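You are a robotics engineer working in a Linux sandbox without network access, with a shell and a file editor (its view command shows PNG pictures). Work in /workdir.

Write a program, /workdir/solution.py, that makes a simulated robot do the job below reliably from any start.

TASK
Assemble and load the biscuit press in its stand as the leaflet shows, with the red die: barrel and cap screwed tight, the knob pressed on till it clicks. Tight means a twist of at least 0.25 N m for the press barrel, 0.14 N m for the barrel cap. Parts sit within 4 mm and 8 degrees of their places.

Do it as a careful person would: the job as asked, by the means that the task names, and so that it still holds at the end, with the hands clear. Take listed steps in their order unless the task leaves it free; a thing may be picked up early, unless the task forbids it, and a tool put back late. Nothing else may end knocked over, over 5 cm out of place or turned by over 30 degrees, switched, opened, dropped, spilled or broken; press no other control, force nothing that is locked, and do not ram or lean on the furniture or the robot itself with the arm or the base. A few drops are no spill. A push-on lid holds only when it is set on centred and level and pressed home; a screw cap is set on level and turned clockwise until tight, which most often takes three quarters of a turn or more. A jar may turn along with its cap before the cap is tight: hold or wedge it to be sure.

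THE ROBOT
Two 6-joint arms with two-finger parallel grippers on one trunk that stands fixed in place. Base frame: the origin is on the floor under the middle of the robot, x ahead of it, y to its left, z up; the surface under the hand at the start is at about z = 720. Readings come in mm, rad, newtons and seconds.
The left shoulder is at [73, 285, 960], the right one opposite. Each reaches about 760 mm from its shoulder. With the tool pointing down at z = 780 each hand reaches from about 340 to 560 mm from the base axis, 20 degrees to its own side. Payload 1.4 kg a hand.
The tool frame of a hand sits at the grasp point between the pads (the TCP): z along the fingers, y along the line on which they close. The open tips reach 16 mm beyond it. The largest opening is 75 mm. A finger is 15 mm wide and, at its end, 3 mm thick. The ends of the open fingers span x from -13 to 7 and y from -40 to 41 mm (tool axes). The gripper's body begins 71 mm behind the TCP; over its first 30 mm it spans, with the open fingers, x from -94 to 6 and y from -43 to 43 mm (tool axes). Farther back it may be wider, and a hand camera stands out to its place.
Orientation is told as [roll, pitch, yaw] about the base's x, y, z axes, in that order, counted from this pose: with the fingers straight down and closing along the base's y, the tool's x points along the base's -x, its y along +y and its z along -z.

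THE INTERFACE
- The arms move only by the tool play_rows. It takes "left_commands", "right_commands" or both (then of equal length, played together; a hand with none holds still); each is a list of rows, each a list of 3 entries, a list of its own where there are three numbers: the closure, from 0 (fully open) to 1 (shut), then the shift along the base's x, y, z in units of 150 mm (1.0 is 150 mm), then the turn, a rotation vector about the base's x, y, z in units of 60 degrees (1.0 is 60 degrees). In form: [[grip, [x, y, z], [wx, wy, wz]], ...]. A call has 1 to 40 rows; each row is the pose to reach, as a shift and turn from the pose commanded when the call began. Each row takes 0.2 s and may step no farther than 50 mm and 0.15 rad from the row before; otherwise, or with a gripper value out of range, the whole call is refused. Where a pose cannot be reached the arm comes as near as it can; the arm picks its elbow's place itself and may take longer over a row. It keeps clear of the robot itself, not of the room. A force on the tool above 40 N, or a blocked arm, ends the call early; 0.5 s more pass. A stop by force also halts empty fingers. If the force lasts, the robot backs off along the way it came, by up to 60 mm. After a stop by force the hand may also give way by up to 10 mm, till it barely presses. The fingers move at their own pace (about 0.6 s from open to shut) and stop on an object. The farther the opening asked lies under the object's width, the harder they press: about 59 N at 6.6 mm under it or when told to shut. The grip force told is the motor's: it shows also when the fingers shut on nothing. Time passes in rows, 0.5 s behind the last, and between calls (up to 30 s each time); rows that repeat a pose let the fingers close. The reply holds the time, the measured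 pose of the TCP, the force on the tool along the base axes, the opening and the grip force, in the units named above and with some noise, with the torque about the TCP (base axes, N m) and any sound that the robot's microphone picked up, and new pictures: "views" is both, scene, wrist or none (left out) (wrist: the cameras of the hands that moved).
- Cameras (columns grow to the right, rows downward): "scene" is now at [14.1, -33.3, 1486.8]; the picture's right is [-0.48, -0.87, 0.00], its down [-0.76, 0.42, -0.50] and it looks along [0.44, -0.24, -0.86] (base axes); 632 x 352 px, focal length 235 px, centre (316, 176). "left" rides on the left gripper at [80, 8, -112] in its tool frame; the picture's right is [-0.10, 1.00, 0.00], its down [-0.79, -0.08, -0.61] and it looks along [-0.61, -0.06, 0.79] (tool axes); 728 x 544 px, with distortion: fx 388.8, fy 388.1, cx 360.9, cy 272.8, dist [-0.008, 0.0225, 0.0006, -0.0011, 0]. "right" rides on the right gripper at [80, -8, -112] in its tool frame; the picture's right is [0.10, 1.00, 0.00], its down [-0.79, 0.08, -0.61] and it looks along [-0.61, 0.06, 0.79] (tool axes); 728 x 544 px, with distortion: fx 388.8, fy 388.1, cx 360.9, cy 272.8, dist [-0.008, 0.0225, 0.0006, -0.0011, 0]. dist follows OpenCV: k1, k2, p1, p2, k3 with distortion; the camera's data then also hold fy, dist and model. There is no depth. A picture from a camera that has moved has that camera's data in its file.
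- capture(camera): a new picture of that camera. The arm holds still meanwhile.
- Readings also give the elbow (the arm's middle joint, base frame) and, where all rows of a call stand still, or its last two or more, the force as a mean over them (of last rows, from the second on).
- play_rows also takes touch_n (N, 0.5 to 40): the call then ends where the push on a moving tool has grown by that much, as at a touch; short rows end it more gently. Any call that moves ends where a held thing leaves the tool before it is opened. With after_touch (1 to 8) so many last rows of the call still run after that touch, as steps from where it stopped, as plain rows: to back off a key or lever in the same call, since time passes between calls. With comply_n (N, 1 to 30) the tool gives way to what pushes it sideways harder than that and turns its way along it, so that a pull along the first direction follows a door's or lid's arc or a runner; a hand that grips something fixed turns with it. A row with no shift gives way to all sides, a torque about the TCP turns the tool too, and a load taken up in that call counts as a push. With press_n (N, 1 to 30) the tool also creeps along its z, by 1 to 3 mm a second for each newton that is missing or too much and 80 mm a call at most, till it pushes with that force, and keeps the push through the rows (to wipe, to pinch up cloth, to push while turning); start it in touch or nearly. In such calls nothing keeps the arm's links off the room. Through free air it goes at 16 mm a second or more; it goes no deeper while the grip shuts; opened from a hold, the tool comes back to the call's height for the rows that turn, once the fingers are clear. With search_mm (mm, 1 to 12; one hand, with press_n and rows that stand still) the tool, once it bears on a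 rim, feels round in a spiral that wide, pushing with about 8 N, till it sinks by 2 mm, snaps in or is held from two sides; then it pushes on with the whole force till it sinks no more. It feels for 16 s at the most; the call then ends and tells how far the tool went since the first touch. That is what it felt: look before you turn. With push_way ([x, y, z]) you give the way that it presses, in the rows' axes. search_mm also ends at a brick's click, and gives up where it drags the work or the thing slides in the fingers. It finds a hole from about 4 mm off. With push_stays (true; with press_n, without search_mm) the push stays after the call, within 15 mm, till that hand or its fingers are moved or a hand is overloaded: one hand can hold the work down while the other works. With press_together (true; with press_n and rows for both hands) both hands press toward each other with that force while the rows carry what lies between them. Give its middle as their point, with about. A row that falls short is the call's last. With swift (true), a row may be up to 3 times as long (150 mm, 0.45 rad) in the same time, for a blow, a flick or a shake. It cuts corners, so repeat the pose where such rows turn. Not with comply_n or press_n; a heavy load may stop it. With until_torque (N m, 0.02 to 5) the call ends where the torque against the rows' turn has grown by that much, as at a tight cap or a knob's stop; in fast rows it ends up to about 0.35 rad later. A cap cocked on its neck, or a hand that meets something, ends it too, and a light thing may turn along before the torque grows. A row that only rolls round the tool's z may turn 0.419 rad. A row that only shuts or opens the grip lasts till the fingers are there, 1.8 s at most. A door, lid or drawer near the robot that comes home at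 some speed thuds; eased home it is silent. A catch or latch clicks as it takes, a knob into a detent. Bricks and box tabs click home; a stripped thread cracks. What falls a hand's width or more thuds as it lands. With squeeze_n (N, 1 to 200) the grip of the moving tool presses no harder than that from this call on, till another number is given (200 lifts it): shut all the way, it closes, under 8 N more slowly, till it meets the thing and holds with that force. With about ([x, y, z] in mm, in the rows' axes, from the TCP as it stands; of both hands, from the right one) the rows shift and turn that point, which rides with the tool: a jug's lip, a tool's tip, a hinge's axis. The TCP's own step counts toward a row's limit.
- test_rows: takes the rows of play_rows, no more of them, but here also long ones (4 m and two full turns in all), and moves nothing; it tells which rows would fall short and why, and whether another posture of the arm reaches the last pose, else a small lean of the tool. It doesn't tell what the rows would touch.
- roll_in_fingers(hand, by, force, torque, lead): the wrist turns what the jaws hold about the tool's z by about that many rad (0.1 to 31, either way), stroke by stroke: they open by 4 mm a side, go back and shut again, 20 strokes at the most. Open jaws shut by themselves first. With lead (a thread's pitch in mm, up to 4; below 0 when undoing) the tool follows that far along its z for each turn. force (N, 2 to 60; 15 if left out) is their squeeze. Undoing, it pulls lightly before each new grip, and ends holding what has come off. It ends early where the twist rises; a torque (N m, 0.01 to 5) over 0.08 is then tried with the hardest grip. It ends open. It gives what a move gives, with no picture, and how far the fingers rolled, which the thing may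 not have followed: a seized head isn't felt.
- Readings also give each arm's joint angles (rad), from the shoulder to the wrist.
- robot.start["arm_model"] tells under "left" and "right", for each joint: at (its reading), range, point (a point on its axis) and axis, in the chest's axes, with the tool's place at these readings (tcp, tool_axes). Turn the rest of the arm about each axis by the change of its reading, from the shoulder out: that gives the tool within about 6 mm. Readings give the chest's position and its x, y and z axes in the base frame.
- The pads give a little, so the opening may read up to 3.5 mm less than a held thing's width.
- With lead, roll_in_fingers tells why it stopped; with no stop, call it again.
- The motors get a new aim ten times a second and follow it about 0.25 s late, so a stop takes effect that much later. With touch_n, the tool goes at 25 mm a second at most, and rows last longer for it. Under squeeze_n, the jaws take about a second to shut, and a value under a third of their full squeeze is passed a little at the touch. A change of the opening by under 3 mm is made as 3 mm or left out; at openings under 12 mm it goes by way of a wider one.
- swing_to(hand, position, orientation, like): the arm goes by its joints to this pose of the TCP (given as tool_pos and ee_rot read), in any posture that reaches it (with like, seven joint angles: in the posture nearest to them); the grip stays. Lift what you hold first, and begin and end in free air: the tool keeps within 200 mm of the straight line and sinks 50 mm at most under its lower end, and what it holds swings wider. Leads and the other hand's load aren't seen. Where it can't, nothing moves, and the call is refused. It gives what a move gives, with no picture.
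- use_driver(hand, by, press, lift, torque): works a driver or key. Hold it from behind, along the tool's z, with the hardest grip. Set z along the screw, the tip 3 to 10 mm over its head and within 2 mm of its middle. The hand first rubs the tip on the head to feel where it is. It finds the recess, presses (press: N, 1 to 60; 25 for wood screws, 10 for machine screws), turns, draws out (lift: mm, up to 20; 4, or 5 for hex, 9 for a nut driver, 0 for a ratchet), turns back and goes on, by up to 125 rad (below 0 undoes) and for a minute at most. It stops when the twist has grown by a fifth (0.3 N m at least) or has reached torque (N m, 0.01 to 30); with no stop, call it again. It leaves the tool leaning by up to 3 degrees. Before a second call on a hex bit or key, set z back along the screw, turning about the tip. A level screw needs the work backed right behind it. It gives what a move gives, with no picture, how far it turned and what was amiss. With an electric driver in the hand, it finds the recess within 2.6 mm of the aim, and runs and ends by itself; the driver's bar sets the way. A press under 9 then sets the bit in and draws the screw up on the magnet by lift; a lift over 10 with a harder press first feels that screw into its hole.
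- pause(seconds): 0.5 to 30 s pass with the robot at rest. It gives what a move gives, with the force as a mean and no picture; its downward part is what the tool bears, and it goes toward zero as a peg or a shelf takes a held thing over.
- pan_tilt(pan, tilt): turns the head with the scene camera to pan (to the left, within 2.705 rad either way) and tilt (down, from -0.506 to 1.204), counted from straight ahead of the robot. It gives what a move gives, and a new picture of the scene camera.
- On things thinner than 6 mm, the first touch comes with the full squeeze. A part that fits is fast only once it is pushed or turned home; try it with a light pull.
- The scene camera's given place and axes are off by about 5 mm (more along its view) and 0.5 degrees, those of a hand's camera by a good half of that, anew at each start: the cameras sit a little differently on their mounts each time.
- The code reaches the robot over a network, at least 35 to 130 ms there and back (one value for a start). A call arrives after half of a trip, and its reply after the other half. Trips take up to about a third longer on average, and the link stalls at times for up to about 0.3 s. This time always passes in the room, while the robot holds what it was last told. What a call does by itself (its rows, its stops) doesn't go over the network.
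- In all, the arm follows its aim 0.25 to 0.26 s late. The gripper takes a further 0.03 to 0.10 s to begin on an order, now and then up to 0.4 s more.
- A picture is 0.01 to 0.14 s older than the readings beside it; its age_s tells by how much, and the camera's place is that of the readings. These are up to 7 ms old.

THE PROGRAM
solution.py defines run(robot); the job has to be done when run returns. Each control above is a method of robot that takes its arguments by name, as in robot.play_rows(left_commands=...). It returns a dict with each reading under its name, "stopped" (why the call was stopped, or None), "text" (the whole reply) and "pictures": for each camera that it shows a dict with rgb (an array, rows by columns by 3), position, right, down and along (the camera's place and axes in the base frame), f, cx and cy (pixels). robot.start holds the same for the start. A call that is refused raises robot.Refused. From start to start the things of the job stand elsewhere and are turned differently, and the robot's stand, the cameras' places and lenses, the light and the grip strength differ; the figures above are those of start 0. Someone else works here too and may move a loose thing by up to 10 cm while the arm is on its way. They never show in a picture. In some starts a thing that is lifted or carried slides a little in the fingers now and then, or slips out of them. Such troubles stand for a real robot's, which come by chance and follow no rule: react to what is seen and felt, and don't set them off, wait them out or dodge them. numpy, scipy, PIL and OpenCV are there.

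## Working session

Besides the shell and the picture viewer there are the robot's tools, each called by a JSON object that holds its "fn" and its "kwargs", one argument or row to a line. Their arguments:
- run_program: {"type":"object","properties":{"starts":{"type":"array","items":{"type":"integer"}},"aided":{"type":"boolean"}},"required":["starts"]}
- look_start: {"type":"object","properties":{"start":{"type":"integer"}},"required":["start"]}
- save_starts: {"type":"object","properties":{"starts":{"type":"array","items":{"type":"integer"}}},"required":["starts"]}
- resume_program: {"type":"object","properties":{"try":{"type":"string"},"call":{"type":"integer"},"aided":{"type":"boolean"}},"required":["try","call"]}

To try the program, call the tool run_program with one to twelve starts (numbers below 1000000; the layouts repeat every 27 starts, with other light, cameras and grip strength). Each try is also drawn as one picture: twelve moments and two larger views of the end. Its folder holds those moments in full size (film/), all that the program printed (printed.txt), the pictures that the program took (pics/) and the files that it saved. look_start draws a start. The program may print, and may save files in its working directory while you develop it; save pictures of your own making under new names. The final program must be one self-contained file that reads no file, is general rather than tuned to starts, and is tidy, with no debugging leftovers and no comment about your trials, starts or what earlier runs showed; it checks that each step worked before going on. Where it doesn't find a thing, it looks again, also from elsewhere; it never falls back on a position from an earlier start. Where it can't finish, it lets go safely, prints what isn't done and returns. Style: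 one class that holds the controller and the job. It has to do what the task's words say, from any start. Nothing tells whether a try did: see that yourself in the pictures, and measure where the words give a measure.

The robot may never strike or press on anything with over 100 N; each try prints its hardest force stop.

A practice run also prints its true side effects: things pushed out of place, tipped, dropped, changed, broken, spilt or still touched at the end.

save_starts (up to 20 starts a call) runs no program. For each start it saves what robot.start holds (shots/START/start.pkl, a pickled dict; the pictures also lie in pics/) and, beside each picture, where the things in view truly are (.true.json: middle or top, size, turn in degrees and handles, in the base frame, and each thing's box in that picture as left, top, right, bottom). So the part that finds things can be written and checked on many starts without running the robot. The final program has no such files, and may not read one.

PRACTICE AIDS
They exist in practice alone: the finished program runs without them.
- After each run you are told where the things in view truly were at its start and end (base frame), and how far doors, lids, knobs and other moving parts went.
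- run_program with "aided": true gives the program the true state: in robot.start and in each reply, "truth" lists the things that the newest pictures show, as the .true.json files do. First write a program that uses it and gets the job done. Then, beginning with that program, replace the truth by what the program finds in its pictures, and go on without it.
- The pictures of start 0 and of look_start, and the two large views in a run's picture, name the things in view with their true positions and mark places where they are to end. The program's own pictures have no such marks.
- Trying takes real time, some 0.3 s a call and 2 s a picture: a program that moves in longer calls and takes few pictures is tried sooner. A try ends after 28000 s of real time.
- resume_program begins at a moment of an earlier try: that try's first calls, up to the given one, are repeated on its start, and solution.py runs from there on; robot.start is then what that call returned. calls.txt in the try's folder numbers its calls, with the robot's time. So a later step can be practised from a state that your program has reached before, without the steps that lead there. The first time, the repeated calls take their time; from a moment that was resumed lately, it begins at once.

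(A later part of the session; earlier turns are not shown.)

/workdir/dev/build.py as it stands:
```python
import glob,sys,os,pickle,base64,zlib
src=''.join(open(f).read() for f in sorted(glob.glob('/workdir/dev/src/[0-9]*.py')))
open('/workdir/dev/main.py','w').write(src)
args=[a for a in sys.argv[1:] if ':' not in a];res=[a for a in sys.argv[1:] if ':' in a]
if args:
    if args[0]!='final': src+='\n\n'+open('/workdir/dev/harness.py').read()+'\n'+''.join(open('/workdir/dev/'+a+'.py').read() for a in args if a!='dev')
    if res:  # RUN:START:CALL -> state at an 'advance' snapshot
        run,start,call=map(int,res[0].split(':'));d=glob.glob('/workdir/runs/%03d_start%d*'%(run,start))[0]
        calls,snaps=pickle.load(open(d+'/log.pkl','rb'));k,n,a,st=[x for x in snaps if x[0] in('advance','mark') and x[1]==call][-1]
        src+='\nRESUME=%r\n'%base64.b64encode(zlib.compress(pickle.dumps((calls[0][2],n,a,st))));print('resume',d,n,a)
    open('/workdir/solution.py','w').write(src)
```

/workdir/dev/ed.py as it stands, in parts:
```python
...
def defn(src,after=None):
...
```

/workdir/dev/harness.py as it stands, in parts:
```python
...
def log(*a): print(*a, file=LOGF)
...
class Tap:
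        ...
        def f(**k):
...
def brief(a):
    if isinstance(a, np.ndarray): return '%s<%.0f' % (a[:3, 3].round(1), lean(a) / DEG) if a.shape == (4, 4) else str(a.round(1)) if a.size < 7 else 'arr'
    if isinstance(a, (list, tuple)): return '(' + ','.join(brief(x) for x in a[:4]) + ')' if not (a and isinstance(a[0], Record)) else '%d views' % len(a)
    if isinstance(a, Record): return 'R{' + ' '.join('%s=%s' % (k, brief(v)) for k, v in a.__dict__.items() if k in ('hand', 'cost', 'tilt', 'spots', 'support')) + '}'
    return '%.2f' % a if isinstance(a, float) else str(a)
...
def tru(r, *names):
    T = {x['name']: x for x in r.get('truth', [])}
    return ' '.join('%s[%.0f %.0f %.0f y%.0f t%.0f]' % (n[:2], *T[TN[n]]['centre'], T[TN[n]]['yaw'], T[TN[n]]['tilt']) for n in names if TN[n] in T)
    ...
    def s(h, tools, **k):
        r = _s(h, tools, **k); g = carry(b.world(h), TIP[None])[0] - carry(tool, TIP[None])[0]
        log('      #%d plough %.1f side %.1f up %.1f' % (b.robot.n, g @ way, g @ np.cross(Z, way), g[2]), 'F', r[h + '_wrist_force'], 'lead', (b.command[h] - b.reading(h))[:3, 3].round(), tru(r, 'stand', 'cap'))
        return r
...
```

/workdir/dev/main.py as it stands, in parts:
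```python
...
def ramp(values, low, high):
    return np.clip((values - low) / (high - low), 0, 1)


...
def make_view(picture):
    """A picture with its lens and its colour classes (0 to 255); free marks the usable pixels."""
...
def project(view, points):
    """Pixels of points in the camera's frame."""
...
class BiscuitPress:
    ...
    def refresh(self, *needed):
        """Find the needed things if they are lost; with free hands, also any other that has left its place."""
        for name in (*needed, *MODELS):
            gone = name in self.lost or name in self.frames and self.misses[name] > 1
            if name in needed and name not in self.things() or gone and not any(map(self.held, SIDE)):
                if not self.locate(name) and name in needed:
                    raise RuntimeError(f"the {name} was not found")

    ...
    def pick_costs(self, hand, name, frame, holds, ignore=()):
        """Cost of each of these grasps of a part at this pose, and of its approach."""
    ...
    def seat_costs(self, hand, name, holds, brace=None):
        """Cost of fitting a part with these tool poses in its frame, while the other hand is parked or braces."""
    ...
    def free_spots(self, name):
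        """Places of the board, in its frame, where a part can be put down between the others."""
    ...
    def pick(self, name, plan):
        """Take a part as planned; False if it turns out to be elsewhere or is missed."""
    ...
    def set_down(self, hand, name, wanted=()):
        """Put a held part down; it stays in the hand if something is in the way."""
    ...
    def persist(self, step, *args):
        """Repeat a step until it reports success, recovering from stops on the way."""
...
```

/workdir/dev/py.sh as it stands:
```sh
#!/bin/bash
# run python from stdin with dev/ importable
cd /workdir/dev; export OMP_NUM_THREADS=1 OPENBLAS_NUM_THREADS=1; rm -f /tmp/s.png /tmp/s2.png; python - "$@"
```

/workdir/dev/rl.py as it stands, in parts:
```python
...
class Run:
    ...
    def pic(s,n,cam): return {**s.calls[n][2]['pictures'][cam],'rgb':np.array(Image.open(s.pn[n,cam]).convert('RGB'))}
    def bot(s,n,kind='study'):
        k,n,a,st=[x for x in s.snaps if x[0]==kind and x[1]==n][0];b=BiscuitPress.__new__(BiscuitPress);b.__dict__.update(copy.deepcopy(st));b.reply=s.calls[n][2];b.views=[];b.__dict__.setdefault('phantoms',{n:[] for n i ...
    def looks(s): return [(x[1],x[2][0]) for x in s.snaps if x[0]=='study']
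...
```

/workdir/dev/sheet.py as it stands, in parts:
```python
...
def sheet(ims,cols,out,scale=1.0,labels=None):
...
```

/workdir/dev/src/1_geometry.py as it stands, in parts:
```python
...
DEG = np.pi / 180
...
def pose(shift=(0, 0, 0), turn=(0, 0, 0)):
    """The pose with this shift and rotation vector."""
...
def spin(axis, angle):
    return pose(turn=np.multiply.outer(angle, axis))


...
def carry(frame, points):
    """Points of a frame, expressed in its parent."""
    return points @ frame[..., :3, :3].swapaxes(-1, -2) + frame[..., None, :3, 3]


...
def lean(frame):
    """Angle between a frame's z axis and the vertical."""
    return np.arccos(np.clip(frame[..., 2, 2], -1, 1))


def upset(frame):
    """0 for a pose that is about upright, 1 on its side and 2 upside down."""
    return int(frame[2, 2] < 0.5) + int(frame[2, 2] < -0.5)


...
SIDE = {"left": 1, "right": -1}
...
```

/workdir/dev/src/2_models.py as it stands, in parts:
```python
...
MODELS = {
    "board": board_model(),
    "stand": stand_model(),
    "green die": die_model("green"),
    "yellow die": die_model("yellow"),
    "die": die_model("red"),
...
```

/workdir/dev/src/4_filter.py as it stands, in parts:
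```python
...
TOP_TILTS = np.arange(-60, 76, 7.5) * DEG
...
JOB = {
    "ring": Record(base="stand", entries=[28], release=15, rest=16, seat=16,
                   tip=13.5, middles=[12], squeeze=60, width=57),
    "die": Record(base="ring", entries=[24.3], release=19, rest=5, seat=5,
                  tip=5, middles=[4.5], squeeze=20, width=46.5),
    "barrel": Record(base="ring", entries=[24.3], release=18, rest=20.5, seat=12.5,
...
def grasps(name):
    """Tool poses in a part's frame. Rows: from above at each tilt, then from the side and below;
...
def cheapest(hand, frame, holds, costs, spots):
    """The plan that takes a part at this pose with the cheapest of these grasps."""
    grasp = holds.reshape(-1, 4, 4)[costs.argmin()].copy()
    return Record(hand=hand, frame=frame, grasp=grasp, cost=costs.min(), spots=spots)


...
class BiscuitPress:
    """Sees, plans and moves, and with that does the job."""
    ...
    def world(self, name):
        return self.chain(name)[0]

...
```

```bash
cd /workdir/dev; export OMP_NUM_THREADS=1 OPENBLAS_NUM_THREADS=1; ./py.sh <<'E'
from ed import *
defn('''
    def top_costs(self, hand, name, brace):
        """Cost of each grasp from above of a part that is in the press; the knob needs the wrist behind its push."""
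        tilted = 1.5 * abs(TOP_TILTS - 0.15) + 12 * ramp(-TOP_TILTS, 0.1, 0.5) * (name == "knob")
        return self.seat_costs(hand, name, grasps(name)[:len(TOP_TILTS)], brace) + tilted[:, None]
''')
E
cat > x_flip.py <<'E'

def relay(b, name, leans):
    shape = MODELS[name]; f = b.world(name); f = f @ spin(Z, np.arctan2(f[2, 1], f[2, 0]))
    picks = {h: b.pick_costs(h, name, f, grasps(name)) for h in SIDE}; best = (np.inf,)
    for k, tilt in enumerate(leans):
        for spot, yaw in product(b.free_spots(name)[:4], range(0, 360, 45)):
            turn = spin(Z, yaw * DEG) @ spin(Y, -tilt * DEG) @ pose(-shape.centre)
            at = b.world('board') @ pose(spot + (1 - carry(turn, shape.skin)[:, 2].min()) * Z) @ turn
            for h in SIDE:
                c = picks[h] + b.pick_costs(h, name, at, grasps(name), [name]).min(1, keepdims=True) + 1.5 * k
                if c.min() < best[0]: best = (c.min(), cheapest(h, f, grasps(name), c, [at]))
    if not np.isfinite(best[0]): return log('no relay')
    p = best[1]; log('relay', name, brief(p))
    if b.pick(name, p): b.set_down(p.hand, name, p.spots)
    b.lost.add(name)
def upend(b, name):
    b.refresh(name); log('UPEND', name, 'lean %.0f' % (lean(b.world(name)) / DEG), tru(b.reply, name))
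    if b.parents[name] in SIDE: b.set_down(b.parents[name], name); return False
    u = upset(b.world(name))
    if u < 2: relay(b, name, (90, 82) if u == 0 else (180, 168, 156))
    return u == 2
_plan = BiscuitPress.plan
def plan(b, name):
    p = _plan(b, name)
    if np.isfinite(p.cost): log('   PLAN', name, 'lean %.0f' % (lean(b.world(name)) / DEG), 'g %.0f' % (np.arctan2(-p.grasp[2, 0], -p.grasp[2, 2]) / DEG), 'to', [round(lean(s) / DEG) for s in p.spots[:1]], tru(b.reply, name))
    return p
BiscuitPress.plan = plan
def body(b):
    global ATTEMPTS
    b.persist(b.survey); b.persist(b.secure, 'barrel')
    for name in JOB:
        if name in ('cap', 'knob'):
            ATTEMPTS = 6
            try: b.persist(lambda: upend(b, name))
            except RuntimeError as e: log('UPEND failed', e)
            ATTEMPTS = 30; b.tried.clear(); b.phantoms[name].clear(); print('upended', name, upset(b.world(name)), tru(b.reply, name), b.robot.n)
        b.persist(b.advance, name)
    b.persist(b.withdraw); print('done')
E
python build.py x_flip; (timeout 500 python t_flip.py "[9,0,5,13,2,21]" knob 180 > /tmp/a.txt 2>&1 &  timeout 500 python t_flip.py "[9,0,5,13,2,21]" knob 70 > /tmp/b.txt 2>&1; wait); cat /tmp/a.txt /tmp/b.txt; grep -n "self.tried\b.*=\|self.phantoms =\|self.blocked" src/4_filter.py
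```

```text
knob 9  | r g-135 w45 c16.2 >95 w42 gap9 | l g-45 w50 c7.8 >0 w45 gap18 | r g8 w8 c2.2 FIT 13s
knob 0  | r g-135 w45 c15.1 >95 w42 gap9 | r g53 w42 c6.6 FIT 10s
knob 5  | l g-135 w45 c15.0 >95 w42 gap9 | l g53 w42 c6.7 FIT 10s
knob 13  | r g-135 w45 c18.1 >95 w42 gap9 | l g-45 w50 c7.8 >0 w45 gap18 | r g8 w8 c2.2 FIT 12s
knob 2  | l g-135 w45 c17.4s >95 w42 gap9 | l g53 w42 c6.5 FIT 11s
knob 21  | r g-135 w45 c16.0 >95 w42 gap9 | r g53 w42 c6.6 FIT 11s
knob 9  | r g-90 w20 c12.4 >95 w5 gap23 | r g53 w42 c6.7 FIT 11s
knob 0  | r g38 w32 c3.7 FIT 1s
knob 5  | r g53 w18 c5.9 FIT 5s
knob 13  | r g-90 w20 c13.3 >95 w5 gap23 | r g53 w42 c7.0 FIT 11s
knob 2  | l g94 w35 c18.2s >M95 w25 gap10 | l g53 w42 c7.2 FIT 13s
knob 21  | r g111 w44 c9.4 >M95 w23 gap12 | r g60 w35 c8.3 FIT 15s
120:        self.tried = []             # tool poses at which parts have been gone for or a hand was stopped
123:        self.blocked = []           # places at which a part could not be put down
125:        self.phantoms = {name: [] for name in MODELS}       # poses at which things did not prove to be
```

```bash
cd /workdir; python dev/build.py x_flip; tail -5 solution.py
```

```text
            try: b.persist(lambda: upend(b, name))
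            except RuntimeError as e: log('UPEND failed', e)
            ATTEMPTS = 30; b.tried.clear(); b.phantoms[name].clear(); print('upended', name, upset(b.world(name)), tru(b.reply, name), b.robot.n)
        b.persist(b.advance, name)
    b.persist(b.withdraw); print('done')
```

{"fn": "run_program", "kwargs": {
  "starts": [117,27,32,40,48,30],
  "aided": true
}}

```text
start 117: the program ran to its end; ended at 4064 s after 2137 calls; force stops 0; side effects: none; picture: runs/050_start117/film.png
truly, at the start (base frame, mm): press stand middle [284.0, -99.0, 744.0], turned -75.0 degrees; winged nose ring middle [456.0, 29.0, 742.0], turned -168.0 degrees; flower die middle [269.0, 323.0, 734.0], turned 71.0 degrees; dough log middle [476.0, -225.0, 765.0], turned -14.0 degrees; plunger middle [504.0, -114.0, 763.0], turned -14.0 degrees; press barrel middle [489.0, 165.0, 757.0], turned 150.0 degrees; barrel cap middle [316.0, -304.0, 739.0], turned 4.0 degrees; plunger knob middle [402.0, -292.0, 744.0], turned 53.0 degrees; white prep board middle [371.0, 12.0, 725.0], turned -91.0 degrees; clover die middle [380.0, 277.0, 734.0], turned -91.0 degrees; sugared doughnut middle [470.0, -571.0, 888.0]; ring die middle [460.0, 251.0, 734.0], turned -91.0 degrees; pasta roller crank middle [703.0, -245.0, 928.0], turned to -0.0 degrees (shut 0.0, open 360.0); doughnut tray middle [425.0, -630.0, 878.0], turned -90.0 degrees; cooking apple middle [435.0, -517.0, 666.0], turned 2.0 degrees; cooking apple middle [321.0, -524.0, 666.0], turned -8.0 degrees
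truly, at the end (base frame, mm): press stand middle [284.0, -99.0, 744.0], turned -75.0 degrees; winged nose ring middle [285.0, -99.0, 758.0], turned 104.0 degrees; plunger middle [285.0, -99.0, 862.0], turned -93.0 degrees; press barrel middle [285.0, -99.0, 809.0], turned 33.0 degrees; barrel cap middle [314.0, 73.0, 739.0], turned 75.0 degrees; plunger knob middle [402.0, -293.0, 744.0], turned 53.0 degrees; white prep board middle [371.0, 12.0, 725.0], turned -91.0 degrees; clover die middle [380.0, 277.0, 734.0], turned -91.0 degrees; ring die middle [460.0, 251.0, 734.0], turned -91.0 degrees; sugared doughnut middle [378.0, -569.0, 888.0]; doughnut tray middle [425.0, -630.0, 878.0], turned -90.0 degrees; sugared doughnut middle [380.0, -688.0, 888.0]; cooking apple middle [321.0, -524.0, 666.0], turned -8.0 degrees; sugared doughnut middle [471.0, -688.0, 888.0]; cooking apple middle [435.0, -517.0, 666.0], turned 2.0 degrees; cooking apple middle [329.0, -617.0, 666.0], turned -29.0 degrees
truly, parts that move: pasta roller crank turns from 0 (shut) to 360 (open) degrees: -0 at the start, -0 to -0 on the way, -0 at the end; cooking apple basket slides from 0 (shut) to 250 (open) mm: 0 at the start, 0 to 0 on the way, 0 at the end; pasta roller front roll turns from 0 (shut) to 360 (open) degrees: 0 at the start, 0 to 0 on the way, 0 at the end; pasta roller back roll turns from 0 (shut) to 360 (open) degrees: -0 at the start, -0 to -0 on the way, -0 at the end
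Looking for the barrel again.
Recovering from a stop: the cap did not come to rest.
Looking for the cap again.
Recovering from a stop: stopped in row 5 (right hand): the held thing left the tool; the commanded pose is now the measured one.
Looking for the cap again.
Looking for the cap again.
upended cap 2 ca[435 98 739 y145 t180] 400
Looking for the cap again.
Recovering from a stop: stopped in row 39 (right hand): the held thing left the tool; the commanded pose is now the measured one.
Looking for the cap again.
Recovering from a stop: stopped in row 32 (right hand): the held thing left the tool; the commanded pose is now the measured one.
Looking for the cap again.
Traceback (most recent call last):
  File "solution.py", line 2200, in run
    try: body(b)
         ~~~~^^^
  File "solution.py", line 2256, in body
    b.persist(b.advance, name)
    ~~~~~~~~~^^^^^^^^^^^^^^^^^
  File "solution.py", line 2060, in persist
    raise RuntimeError(trouble or "it failed at every attempt")
RuntimeError: it failed at every attempt

start 27: the program ran to its end; ended at 3050 s after 1378 calls; force stops 0; side effects: none; picture: runs/050_start27/film.png
truly, at the start (base frame, mm): press stand middle [442.0, -84.0, 744.0], turned -93.0 degrees; winged nose ring middle [384.0, 39.0, 742.0], turned 2.0 degrees; flower die middle [336.0, 129.0, 734.0], turned 169.0 degrees; dough log middle [389.0, -201.0, 765.0], turned -147.0 degrees; plunger middle [325.0, -392.0, 763.0], turned -177.0 degrees; press barrel middle [561.0, -61.0, 757.0], turned -162.0 degrees; barrel cap middle [488.0, -455.0, 737.0], turned -56.0 degrees; plunger knob middle [525.0, -244.0, 744.0], turned -163.0 degrees; white prep board middle [462.0, -85.0, 725.0], turned -93.0 degrees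; clover die middle [479.0, 179.0, 734.0], turned -93.0 degrees; ring die middle [558.0, 151.0, 734.0], turned -93.0 degrees
truly, at the end (base frame, mm): press stand middle [443.0, -84.0, 744.0], turned -93.0 degrees; winged nose ring middle [443.0, -84.0, 758.0], turned 86.0 degrees; plunger middle [443.0, -84.0, 862.0], turned 149.0 degrees; press barrel middle [443.0, -84.0, 809.0], turned 73.0 degrees; barrel cap middle [443.0, -84.0, 857.0], turned 51.0 degrees; plunger knob middle [443.0, -84.0, 898.0], turned -66.0 degrees; clover die middle [480.0, 179.0, 734.0], turned -93.0 degrees; sugared doughnut middle [478.0, -669.0, 888.0]; ring die middle [558.0, 151.0, 734.0], turned -93.0 degrees; sugared doughnut middle [570.0, -671.0, 888.0]; white prep board middle [462.0, -85.0, 725.0], turned -93.0 degrees; cooking apple middle [421.0, -624.0, 666.0], turned -8.0 degrees
truly, parts that move: pasta roller crank turns from 0 (shut) to 360 (open) degrees: -0 at the start, -0 to -0 on the way, -0 at the end; cooking apple basket slides from 0 (shut) to 250 (open) mm: 0 at the start, 0 to 0 on the way, 0 at the end
Looking for the barrel again.
Looking for the die again.
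Recovering from a stop: stopped in row 20 (left hand): the held thing left the tool; the commanded pose is now the measured one.
Looking for the barrel again.
Looking for the cap again.
Looking for the cap again.
Looking for the cap again.
Looking for the cap again.
Looking for the cap again.
upended cap 1 ca[362 150 759 y134 t90] 460
Looking for the cap again.
Looking for the knob again.
upended knob 1 kn[440 62 748 y-93 t90] 633
Looking for the knob again.
Recovering from a stop: stopped in row 7 (right hand): the held thing left the tool; the commanded pose is now the measured one.
Looking for the knob again.
done

start 32: the program ran to its end; ended at 1733 s after 718 calls; force stops 1, the hardest at 53 N; side effects: none; picture: runs/050_start32/film.png
truly, at the start (base frame, mm): press stand middle [450.0, 0.0, 744.0], turned -105.0 degrees; winged nose ring middle [268.0, 139.0, 741.0], turned 87.0 degrees; flower die middle [270.0, 308.0, 734.0], turned -82.0 degrees; dough log middle [512.0, -272.0, 765.0], turned 65.0 degrees; plunger middle [445.0, -216.0, 763.0], turned 95.0 degrees; press barrel middle [449.0, 228.0, 757.0], turned -8.0 degrees; barrel cap middle [309.0, -87.0, 739.0], turned -113.0 degrees; plunger knob middle [375.0, -176.0, 744.0], turned 22.0 degrees; white prep board middle [415.0, 55.0, 725.0], turned -88.0 degrees; clover die middle [411.0, 320.0, 734.0], turned -88.0 degrees; ring die middle [491.0, 298.0, 734.0], turned -88.0 degrees; biscuit press leaflet middle [764.0, 195.0, 1005.0], turned -88.0 degrees; pasta roller crank middle [753.0, -195.0, 928.0], turned to -0.0 degrees (shut 0.0, open 360.0)
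truly, at the end (base frame, mm): press stand middle [450.0, 0.0, 744.0], turned -105.0 degrees; winged nose ring middle [450.0, 0.0, 758.0], turned -106.0 degrees; plunger middle [450.0, 0.0, 862.0], turned -142.0 degrees; press barrel middle [450.0, 0.0, 809.0], turned -19.0 degrees; barrel cap middle [450.0, 0.0, 857.0], turned -43.0 degrees; plunger knob middle [450.0, 0.0, 898.0], turned 32.0 degrees; sugared doughnut middle [428.0, -519.0, 888.0]; clover die middle [411.0, 320.0, 734.0], turned -88.0 degrees; sugared doughnut middle [520.0, -521.0, 888.0]; doughnut tray middle [475.0, -580.0, 878.0], turned -90.0 degrees; sugared doughnut middle [430.0, -638.0, 888.0]; ring die middle [491.0, 298.0, 734.0], turned -88.0 degrees; cooking apple middle [371.0, -474.0, 666.0], turned -8.0 degrees; sugared doughnut middle [521.0, -638.0, 888.0]; cooking apple middle [379.0, -567.0, 666.0], turned -29.0 degrees; cooking apple middle [485.0, -467.0, 666.0], turned 2.0 degrees
truly, parts that move: pasta roller crank turns from 0 (shut) to 360 (open) degrees: -0 at the start, -0 to -0 on the way, -0 at the end; cooking apple basket slides from 0 (shut) to 250 (open) mm: 0 at the start, 0 to 0 on the way, 0 at the end
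Looking for the barrel again.
Looking for the cap again.
Looking for the cap again.
Looking for the cap again.
Looking for the cap again.
Looking for the cap again.
upended cap 1 ca[336 50 758 y2 t90] 407
Looking for the cap again.
Recovering from a stop: stopped in row 3 (left hand): the force on the tool passed its limit at 53 N (the readings are from after the stop); the commanded pose is now the measured one.
Looking for the knob again.
Looking for the knob again.
upended knob 2 kn[337 -131 744 y-135 t180] 606
done

start 40: the program ran to its end; ended at 1445 s after 595 calls; force stops 0; side effects: none; picture: runs/050_start40/film.png
truly, at the start (base frame, mm): press stand middle [325.0, -65.0, 744.0], turned -51.0 degrees; winged nose ring middle [355.0, 237.0, 742.0], turned 154.0 degrees; flower die middle [317.0, 343.0, 734.0], turned 94.0 degrees; dough log middle [314.0, -233.0, 765.0], turned -100.0 degrees; plunger middle [416.0, -249.0, 763.0], turned -54.0 degrees; press barrel middle [548.0, 149.0, 757.0], turned 133.0 degrees; barrel cap middle [540.0, 14.0, 739.0], turned -53.0 degrees; plunger knob middle [514.0, -254.0, 744.0], turned 102.0 degrees; white prep board middle [412.0, 53.0, 725.0], turned -92.0 degrees; clover die middle [427.0, 318.0, 734.0], turned -92.0 degrees; ring die middle [506.0, 290.0, 734.0], turned -92.0 degrees; biscuit press leaflet middle [749.0, 149.0, 1005.0], turned -90.0 degrees
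truly, at the end (base frame, mm): press stand middle [325.0, -64.0, 744.0], turned -51.0 degrees; winged nose ring middle [325.0, -64.0, 758.0], turned 128.0 degrees; plunger middle [325.0, -64.0, 863.0], turned 30.0 degrees; press barrel middle [325.0, -64.0, 809.0], turned -49.0 degrees; barrel cap middle [325.0, -64.0, 857.0], turned 170.0 degrees; clover die middle [427.0, 318.0, 734.0], turned -92.0 degrees; sugared doughnut middle [428.0, -519.0, 888.0]; ring die middle [506.0, 290.0, 734.0], turned -92.0 degrees; cooking apple middle [371.0, -474.0, 666.0], turned -8.0 degrees; white prep board middle [412.0, 53.0, 725.0], turned -92.0 degrees; doughnut tray middle [475.0, -580.0, 878.0], turned -90.0 degrees; sugared doughnut middle [430.0, -638.0, 888.0]
truly, parts that move: cooking apple basket slides from 0 (shut) to 250 (open) mm: 0 at the start, 0 to 0 on the way, 0 at the end; pasta roller crank turns from 0 (shut) to 360 (open) degrees: -0 at the start, -0 to -0 on the way, -0 at the end
Looking for the cap again.
Looking for the cap again.
Looking for the cap again.
Looking for the cap again.
Looking for the cap again.
upended cap 1 ca[482 58 759 y43 t90] 415
Looking for the cap again.
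Recovering from a stop: stopped in row 24 (right hand): the held thing left the tool; the commanded pose is now the measured one.
Looking for the knob again.
File "solution.py", line 2255, in body
    ATTEMPTS = 30; b.tried.clear(); b.phantoms[name].clear(); print('upended', name, upset(b.world(name)), tru(b.reply, name), b.robot.n)
                                                                                           ~~~~~~~^^^^^^
  File "solution.py", line 881, in world
    return self.chain(name)[0]
           ~~~~~~~~~~^^^^^^
  File "solution.py", line 876, in chain
    base, links = self.chain(self.parents[name]) if self.parents[name] else (pose(), [])
                                                    ~~~~~~~~~~~~^^^^^^
KeyError: 'knob'

start 48: the program ran to its end; ended at 1869 s after 843 calls; force stops 0; side effects: none; picture: runs/050_start48/film.png
truly, at the start (base frame, mm): press stand middle [541.0, 60.0, 744.0], turned -139.0 degrees; winged nose ring middle [250.0, 112.0, 742.0], turned -29.0 degrees; flower die middle [335.0, 18.0, 734.0], turned -120.0 degrees; dough log middle [400.0, 102.0, 765.0], turned 86.0 degrees; plunger middle [587.0, -73.0, 763.0], turned -147.0 degrees; press barrel middle [394.0, -42.0, 757.0], turned 167.0 degrees; barrel cap middle [430.0, 205.0, 739.0], turned -156.0 degrees; plunger knob middle [666.0, -182.0, 744.0], turned -145.0 degrees; ring die middle [309.0, 296.0, 734.0], turned -45.0 degrees; clover die middle [234.0, 257.0, 734.0], turned -45.0 degrees; white prep board middle [417.0, 65.0, 725.0], turned -45.0 degrees; biscuit press leaflet middle [629.0, 416.0, 1006.0], turned -44.0 degrees
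truly, at the end (base frame, mm): press stand middle [541.0, 59.0, 744.0], turned -140.0 degrees; winged nose ring middle [541.0, 59.0, 758.0], turned 40.0 degrees; plunger middle [542.0, 59.0, 862.0], turned 180.0 degrees; press barrel middle [541.0, 59.0, 809.0], turned 60.0 degrees; barrel cap middle [541.0, 59.0, 857.0], turned 26.0 degrees; plunger knob middle [542.0, 59.0, 898.0], turned 28.0 degrees; ring die middle [309.0, 296.0, 734.0], turned -45.0 degrees; clover die middle [234.0, 257.0, 734.0], turned -45.0 degrees; biscuit press leaflet middle [629.0, 416.0, 1006.0], turned -44.0 degrees; white prep board middle [417.0, 65.0, 725.0], turned -45.0 degrees
truly, parts that move: pasta roller crank turns from 0 (shut) to 360 (open) degrees: -0 at the start, -0 to -0 on the way, -0 at the end; cooking apple basket slides from 0 (shut) to 250 (open) mm: 0 at the start, 0 to 0 on the way, 0 at the end
Looking for the barrel again.
Looking for the cap again.
Looking for the cap again.
Looking for the cap again.
Looking for the cap again.
Looking for the cap again.
upended cap 2 ca[378 24 739 y109 t0] 432
Looking for the cap again.
Recovering from a stop: the knob did not come to rest.
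Recovering from a stop: the knob did not come to rest.
Looking for the knob again.
upended knob 1 kn[361 180 746 y-49 t69] 715
done

start 30: the program ran to its end; ended at 3952 s after 2040 calls; force stops 0; side effects: press cap is still touched; picture: runs/050_start30/film.png
truly, at the start (base frame, mm): press stand middle [419.0, -108.0, 744.0], turned -92.0 degrees; winged nose ring middle [374.0, 34.0, 742.0], turned -125.0 degrees; flower die middle [345.0, 208.0, 734.0], turned 113.0 degrees; dough log middle [429.0, -335.0, 765.0], turned -103.0 degrees; plunger middle [348.0, -222.0, 763.0], turned -124.0 degrees; press barrel middle [532.0, -6.0, 757.0], turned 60.0 degrees; barrel cap middle [525.0, -241.0, 739.0], turned 9.0 degrees; plunger knob middle [551.0, -126.0, 744.0], turned -156.0 degrees; white prep board middle [439.0, -109.0, 725.0], turned -92.0 degrees; clover die middle [452.0, 156.0, 734.0], turned -92.0 degrees; ring die middle [531.0, 129.0, 734.0], turned -92.0 degrees
truly, at the end (base frame, mm): press stand middle [419.0, -108.0, 744.0], turned -92.0 degrees; winged nose ring middle [418.0, -108.0, 758.0], turned -92.0 degrees; plunger middle [417.0, -110.0, 863.0], turned -90.0 degrees; press barrel middle [418.0, -108.0, 809.0], turned 41.0 degrees; barrel cap middle [386.0, -257.0, 765.0], turned -138.0 degrees; plunger knob middle [551.0, -126.0, 744.0], turned -156.0 degrees; white prep board middle [439.0, -109.0, 725.0], turned -92.0 degrees; cooking apple middle [371.0, -624.0, 666.0], turned -8.0 degrees; cooking apple middle [485.0, -617.0, 666.0], turned 2.0 degrees; clover die middle [451.0, 156.0, 734.0], turned -92.0 degrees; pasta roller crank middle [753.0, -345.0, 928.0], turned to -0.0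 degrees (shut 0.0, open 360.0); ring die middle [531.0, 129.0, 734.0], turned -92.0 degrees
truly, parts that move: pasta roller crank turns from 0 (shut) to 360 (open) degrees: -0 at the start, -0 to -0 on the way, -0 at the end; pasta roller front roll turns from 0 (shut) to 360 (open) degrees: 0 at the start, 0 to 0 on the way, 0 at the end
Looking for the barrel again.
Looking for the cap again.
Looking for the cap again.
Looking for the cap again.
Looking for the cap again.
Looking for the cap again.
upended cap 2 ca[355 103 739 y-11 t180] 424
Looking for the cap again.
Recovering from a stop: stopped in row 20 (right hand): the held thing left the tool; the commanded pose is now the measured one.
Looking for the cap again.
Recovering from a stop: stopped in row 4 (right hand): the held thing left the tool; the commanded pose is now the measured one.
Looking for the cap again.
Recovering from a stop: stopped in row 17 (right hand): the held thing left the tool; the commanded pose is now the measured one.
Looking for the cap again.
Traceback (most recent call last):
  File "solution.py", line 2200, in run
    try: body(b)
         ~~~~^^^
  File "solution.py", line 2256, in body
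    b.persist(b.advance, name)
    ~~~~~~~~~^^^^^^^^^^^^^^^^^
  File "solution.py", line 2060, in persist
    raise RuntimeError(trouble or "it failed at every attempt")
RuntimeError: it failed at every attempt
```

```bash
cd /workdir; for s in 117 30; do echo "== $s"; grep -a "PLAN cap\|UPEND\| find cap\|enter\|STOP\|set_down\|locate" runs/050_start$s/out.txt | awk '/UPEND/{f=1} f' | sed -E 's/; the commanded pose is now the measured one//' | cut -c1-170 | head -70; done
```

```text
== 117
UPEND cap lean 0 ca[316 -304 739 y4 t0]
#286 t664 set_down right cap ([401.1 -16.  759.7]<90)
UPEND cap lean 90 ca[394 -16 802 y-2 t98]
#295 t688 set_down right cap
UPEND cap lean 1 ca[429 -139 739 y-168 t0]
#319 t744 set_down left cap ([307.6  61.7 759.7]<90)
#327 t762 locate cap
#332 t773 find cap 2 views 0.55 -> True 0.7s
UPEND cap lean 0 ca[346 97 739 y-21 t180]
#344 t801 set_down right cap ([445.5  93.3 759.7]<90)
   #345 STOP stopped in row 5 (right hand): the held thing left the tool | follow < travel < set_down < relay < upend < <lambda> < persist < body < run < _run_code < _run
#348 t809 locate cap
#353 t822 find cap 2 views 0.55 -> True 0.5s
UPEND cap lean 0 ca[345 97 739 y-21 t180]
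#365 t849 set_down left cap ([445.7  93.3 759.7]<90)
#375 t871 locate cap
#380 t881 find cap 2 views 0.55 -> True 2.7s
UPEND cap lean 90 ca[435 129 759 y-93 t90]
#391 t904 set_down left cap ([437.7  95.  755.3]<168)
UPEND failed it failed at every attempt
#400 t923 locate cap
#405 t937 find cap 2 views 0.55 -> True 0.4s
   PLAN cap lean 0 g 15 to [] ca[435 98 739 y145 t180]
#425 t974 enter left cap 0.26 120 -> True 10.9s
#519 t1144 enter left cap 0.26 100 -> False 353.1s
#520 t1146 set_down left cap
   PLAN cap lean 1 g 8 to [] ca[313 74 739 y98 t180]
#552 t1214 enter right cap 4.71 120 -> True 36.9s
#645 t1381 enter right cap 4.71 100 -> False 437.6s
#646 t1383 set_down right cap
   PLAN cap lean 1 g 8 to [] ca[429 -138 739 y-95 t180]
#673 t1436 enter right cap 5.24 120 -> True 7.9s
#760 t1588 enter right cap 5.24 100 -> False 387.2s
#761 t1590 set_down right cap
   #762 STOP stopped in row 39 (right hand): the held thing left the tool | follow < travel < set_down < advance < advance < persist < body < run < _run_code < _run_modul
#765 t1605 locate cap
#770 t1617 find cap 2 views 0.55 -> True 0.3s
   PLAN cap lean 0 g 0 to [] ca[442 -130 739 y66 t180]
#788 t1649 enter right cap 2.09 120 -> True 5.2s
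#870 t1790 enter right cap 2.09 100 -> False 337.5s
#871 t1792 set_down right cap
   PLAN cap lean 0 g 0 to [] ca[430 -140 739 y-49 t180]
#902 t1856 enter right cap 0.79 120 -> True 11.9s
#991 t2013 enter right cap 0.79 100 -> False 341.0s
#992 t2015 set_down right cap
   PLAN cap lean 0 g 0 to [] ca[429 -139 739 y58 t180]
#1020 t2064 enter right cap 4.45 120 -> True 5.4s
#1104 t2210 enter right cap 4.45 100 -> False 333.1s
#1105 t2212 set_down right cap
   PLAN cap lean 0 g 0 to [] ca[431 -140 739 y-101 t180]
#1135 t2273 enter right cap 4.71 120 -> True 5.4s
#1217 t2414 enter right cap 4.71 100 -> False 289.1s
#1218 t2416 set_down right cap
   #1219 STOP stopped in row 32 (right hand): the held thing left the tool | follow < travel < set_down < advance < advance < persist < body < run < _run_code < _run_modu
#1222 t2428 locate cap
#1228 t2437 find cap 2 views 0.55 -> True 0.5s
   PLAN cap lean 0 g 8 to [] ca[313 79 739 y89 t180]
#1248 t2474 enter right cap 5.24 120 -> True 8.8s
#1334 t2625 enter right cap 5.24 100 -> False 359.3s
#1335 t2627 set_down right cap
   PLAN cap lean 0 g 8 to [] ca[313 72 739 y19 t180]
#1363 t2685 enter right cap 5.24 120 -> True 4.4s
#1443 t2821 enter right cap 5.24 100 -> False 282.1s
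#1444 t2823 set_down right cap
   PLAN cap lean 0 g 0 to [] ca[313 73 739 y-142 t180]
#1473 t2876 enter right cap 2.09 120 -> True 7.0s
#1557 t3021 enter right cap 2.09 100 -> False 283.0s
#1558 t3023 set_down right cap
   PLAN cap lean 0 g 0 to [] ca[373 102 739 y163 t180]
#1586 t3080 enter right cap 5.24 120 -> True 7.5s
== 30
UPEND cap lean 0 ca[525 -241 739 y9 t0]
#287 t648 locate cap
#292 t661 find cap 2 views 0.55 -> True 0.6s
UPEND cap lean 0 ca[525 -241 739 y9 t0]
#304 t687 set_down right cap ([348.2 106.  759.7]<90)
#313 t710 locate cap
#318 t723 find cap 2 views 0.55 -> True 0.4s
UPEND cap lean 0 ca[388 76 739 y-157 t180]
#332 t756 set_down left cap ([388.3  31.  759.7]<90)
#343 t781 locate cap
#348 t792 find cap 2 views 0.55 -> True 1.2s
UPEND cap lean 0 ca[414 9 739 y64 t180]
#360 t820 set_down left cap ([388.1  31.3 759.7]<90)
#369 t841 locate cap
#374 t853 find cap 2 views 0.55 -> True 0.5s
UPEND cap lean 0 ca[410 12 739 y-88 t180]
#386 t884 set_down right cap ([388.7  44.7 759.7]<90)
#396 t906 locate cap
#401 t916 find cap 2 views 0.55 -> True 2.8s
UPEND cap lean 90 ca[383 43 759 y135 t90]
#415 t951 set_down left cap ([355.6 100.7 755.3]<168)
UPEND failed it failed at every attempt
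#424 t972 locate cap
#429 t986 find cap 2 views 0.55 -> True 0.6s
   PLAN cap lean 0 g 8 to [] ca[355 103 739 y-11 t180]
#449 t1033 enter right cap 1.31 120 -> True 5.7s
#540 t1197 enter right cap 1.31 100 -> False 301.5s
#541 t1199 set_down right cap
   PLAN cap lean 1 g 8 to [] ca[382 41 739 y-35 t180]
#567 t1250 enter right cap 2.09 120 -> True 7.8s
#650 t1395 enter right cap 2.09 100 -> False 321.6s
#651 t1397 set_down right cap
   PLAN cap lean 0 g 8 to [] ca[384 41 739 y-82 t180]
#680 t1457 enter right cap 5.24 120 -> True 16.2s
#766 t1609 enter right cap 5.24 100 -> False 319.0s
#767 t1611 set_down right cap
   PLAN cap lean 0 g 8 to [] ca[384 42 739 y-35 t180]
#798 t1672 enter right cap 3.14 120 -> True 16.9s
#886 t1829 enter right cap 3.14 100 -> False 336.5s
#887 t1831 set_down right cap
   #888 STOP stopped in row 20 (right hand): the held thing left the tool | follow < travel < set_down < advance < advance < persist < body < run < _run_code < _run_modul
#891 t1842 locate cap
#897 t1853 find cap 2 views 0.55 -> True 0.6s
   PLAN cap lean 0 g 0 to [] ca[385 45 739 y-94 t180]
#919 t1900 enter right cap 5.50 120 -> True 16.5s
#1010 t2064 enter right cap 5.50 100 -> False 352.2s
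#1011 t2066 set_down right cap
   PLAN cap lean 0 g 8 to [] ca[528 -203 739 y-117 t180]
#1041 t2127 enter right cap 2.09 120 -> True 8.8s
#1132 t2290 enter right cap 2.09 100 -> False 327.8s
#1133 t2292 set_down right cap
   PLAN cap lean 0 g 0 to [] ca[355 104 739 y-84 t180]
#1161 t2346 enter right cap 2.62 120 -> True 9.3s
#1256 t2520 enter right cap 2.62 100 -> False 373.9s
#1257 t2522 set_down right cap
   PLAN cap lean 1 g 0 to [] ca[444 41 739 y106 t180]
#1287 t2585 enter right cap 2.88 120 -> True 7.4s
#1342 t2680 enter right cap 2.88 100 -> True 196.4s
   PLAN cap lean 0 g 8 to [] ca[419 -108 868 y15 t180]
#1364 t2716 enter right cap 2.09 120 -> True 5.5s
#1450 t2869 enter right cap 2.09 100 -> False 342.8s
#1451 t2871 set_down right cap
   PLAN cap lean 0 g 8 to [] ca[376 -258 739 y124 t180]
   #1472 STOP stopped in row 4 (right hand): the held thing left the tool | follow < lift < take < pick < fetch < advance < advance < persist < body < run < _run_code < _
#1475 t2915 locate cap
#1481 t2926 find cap 2 views 0.55 -> True 0.5s
   PLAN cap lean 0 g 8 to [] ca[375 -258 739 y123 t180]
#1501 t2963 enter right cap 5.24 120 -> True 5.6s
#1590 t3122 enter right cap 5.24 100 -> False 327.8s
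#1591 t3124 set_down right cap
```

```bash
cd /workdir/dev; python build.py; ./py.sh <<'E'
from rl import *
ims=[];lab=[]
def crop(r,n,name='cap',half=None):
    b,(h,eye)=r.bot(n,'studied');pic=r.pic(n,h);v=make_view(pic)
    c=carry(inv(b.world('board')@eye)@b.world(name),MODELS[name].centre[None]);u=project(v,c)[0];half=int(388*48/c[0,2])
    im=cv2.copyMakeBorder(pic['rgb'],300,300,300,300,0)[int(u[1])+300-half:int(u[1])+300+half,int(u[0])+300-half:int(u[0])+300+half]
    im=(255*(im/255.)**0.55).astype(np.uint8)
    return cv2.resize(np.ascontiguousarray(im[::-1,::-1]),(300,300),interpolation=cv2.INTER_CUBIC),c[0,2]
for s,rng in((117,(270,286)),(117,(405,424)),(30,(292,304)),(30,(429,448))):
    r=Run(50,s);ns=[n for n,h in r.looks() if rng[0]<n<=rng[1]][:6]
    for n in ns:
        im,d=crop(r,n);ims.append(im);lab.append('%d:%d %.0f'%(s,n,d))
    for _ in range(6-len(ns)): ims.append(np.zeros((300,300,3),np.uint8));lab.append('')
    del r
sheet(ims,6,'/tmp/s.png',1,lab)
E
```

```text
Traceback (most recent call last):
  File "<stdin>", line 12, in <module>
  File "<stdin>", line 8, in crop
cv2.error: OpenCV(4.12.0) /io/opencv/modules/imgproc/src/resize.cpp:4208: error: (-215:Assertion failed) !ssize.empty() in function 'resize'
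```

View /tmp/s.png

```text
The path /tmp/s.png does not exist. Please provide a valid path.
```

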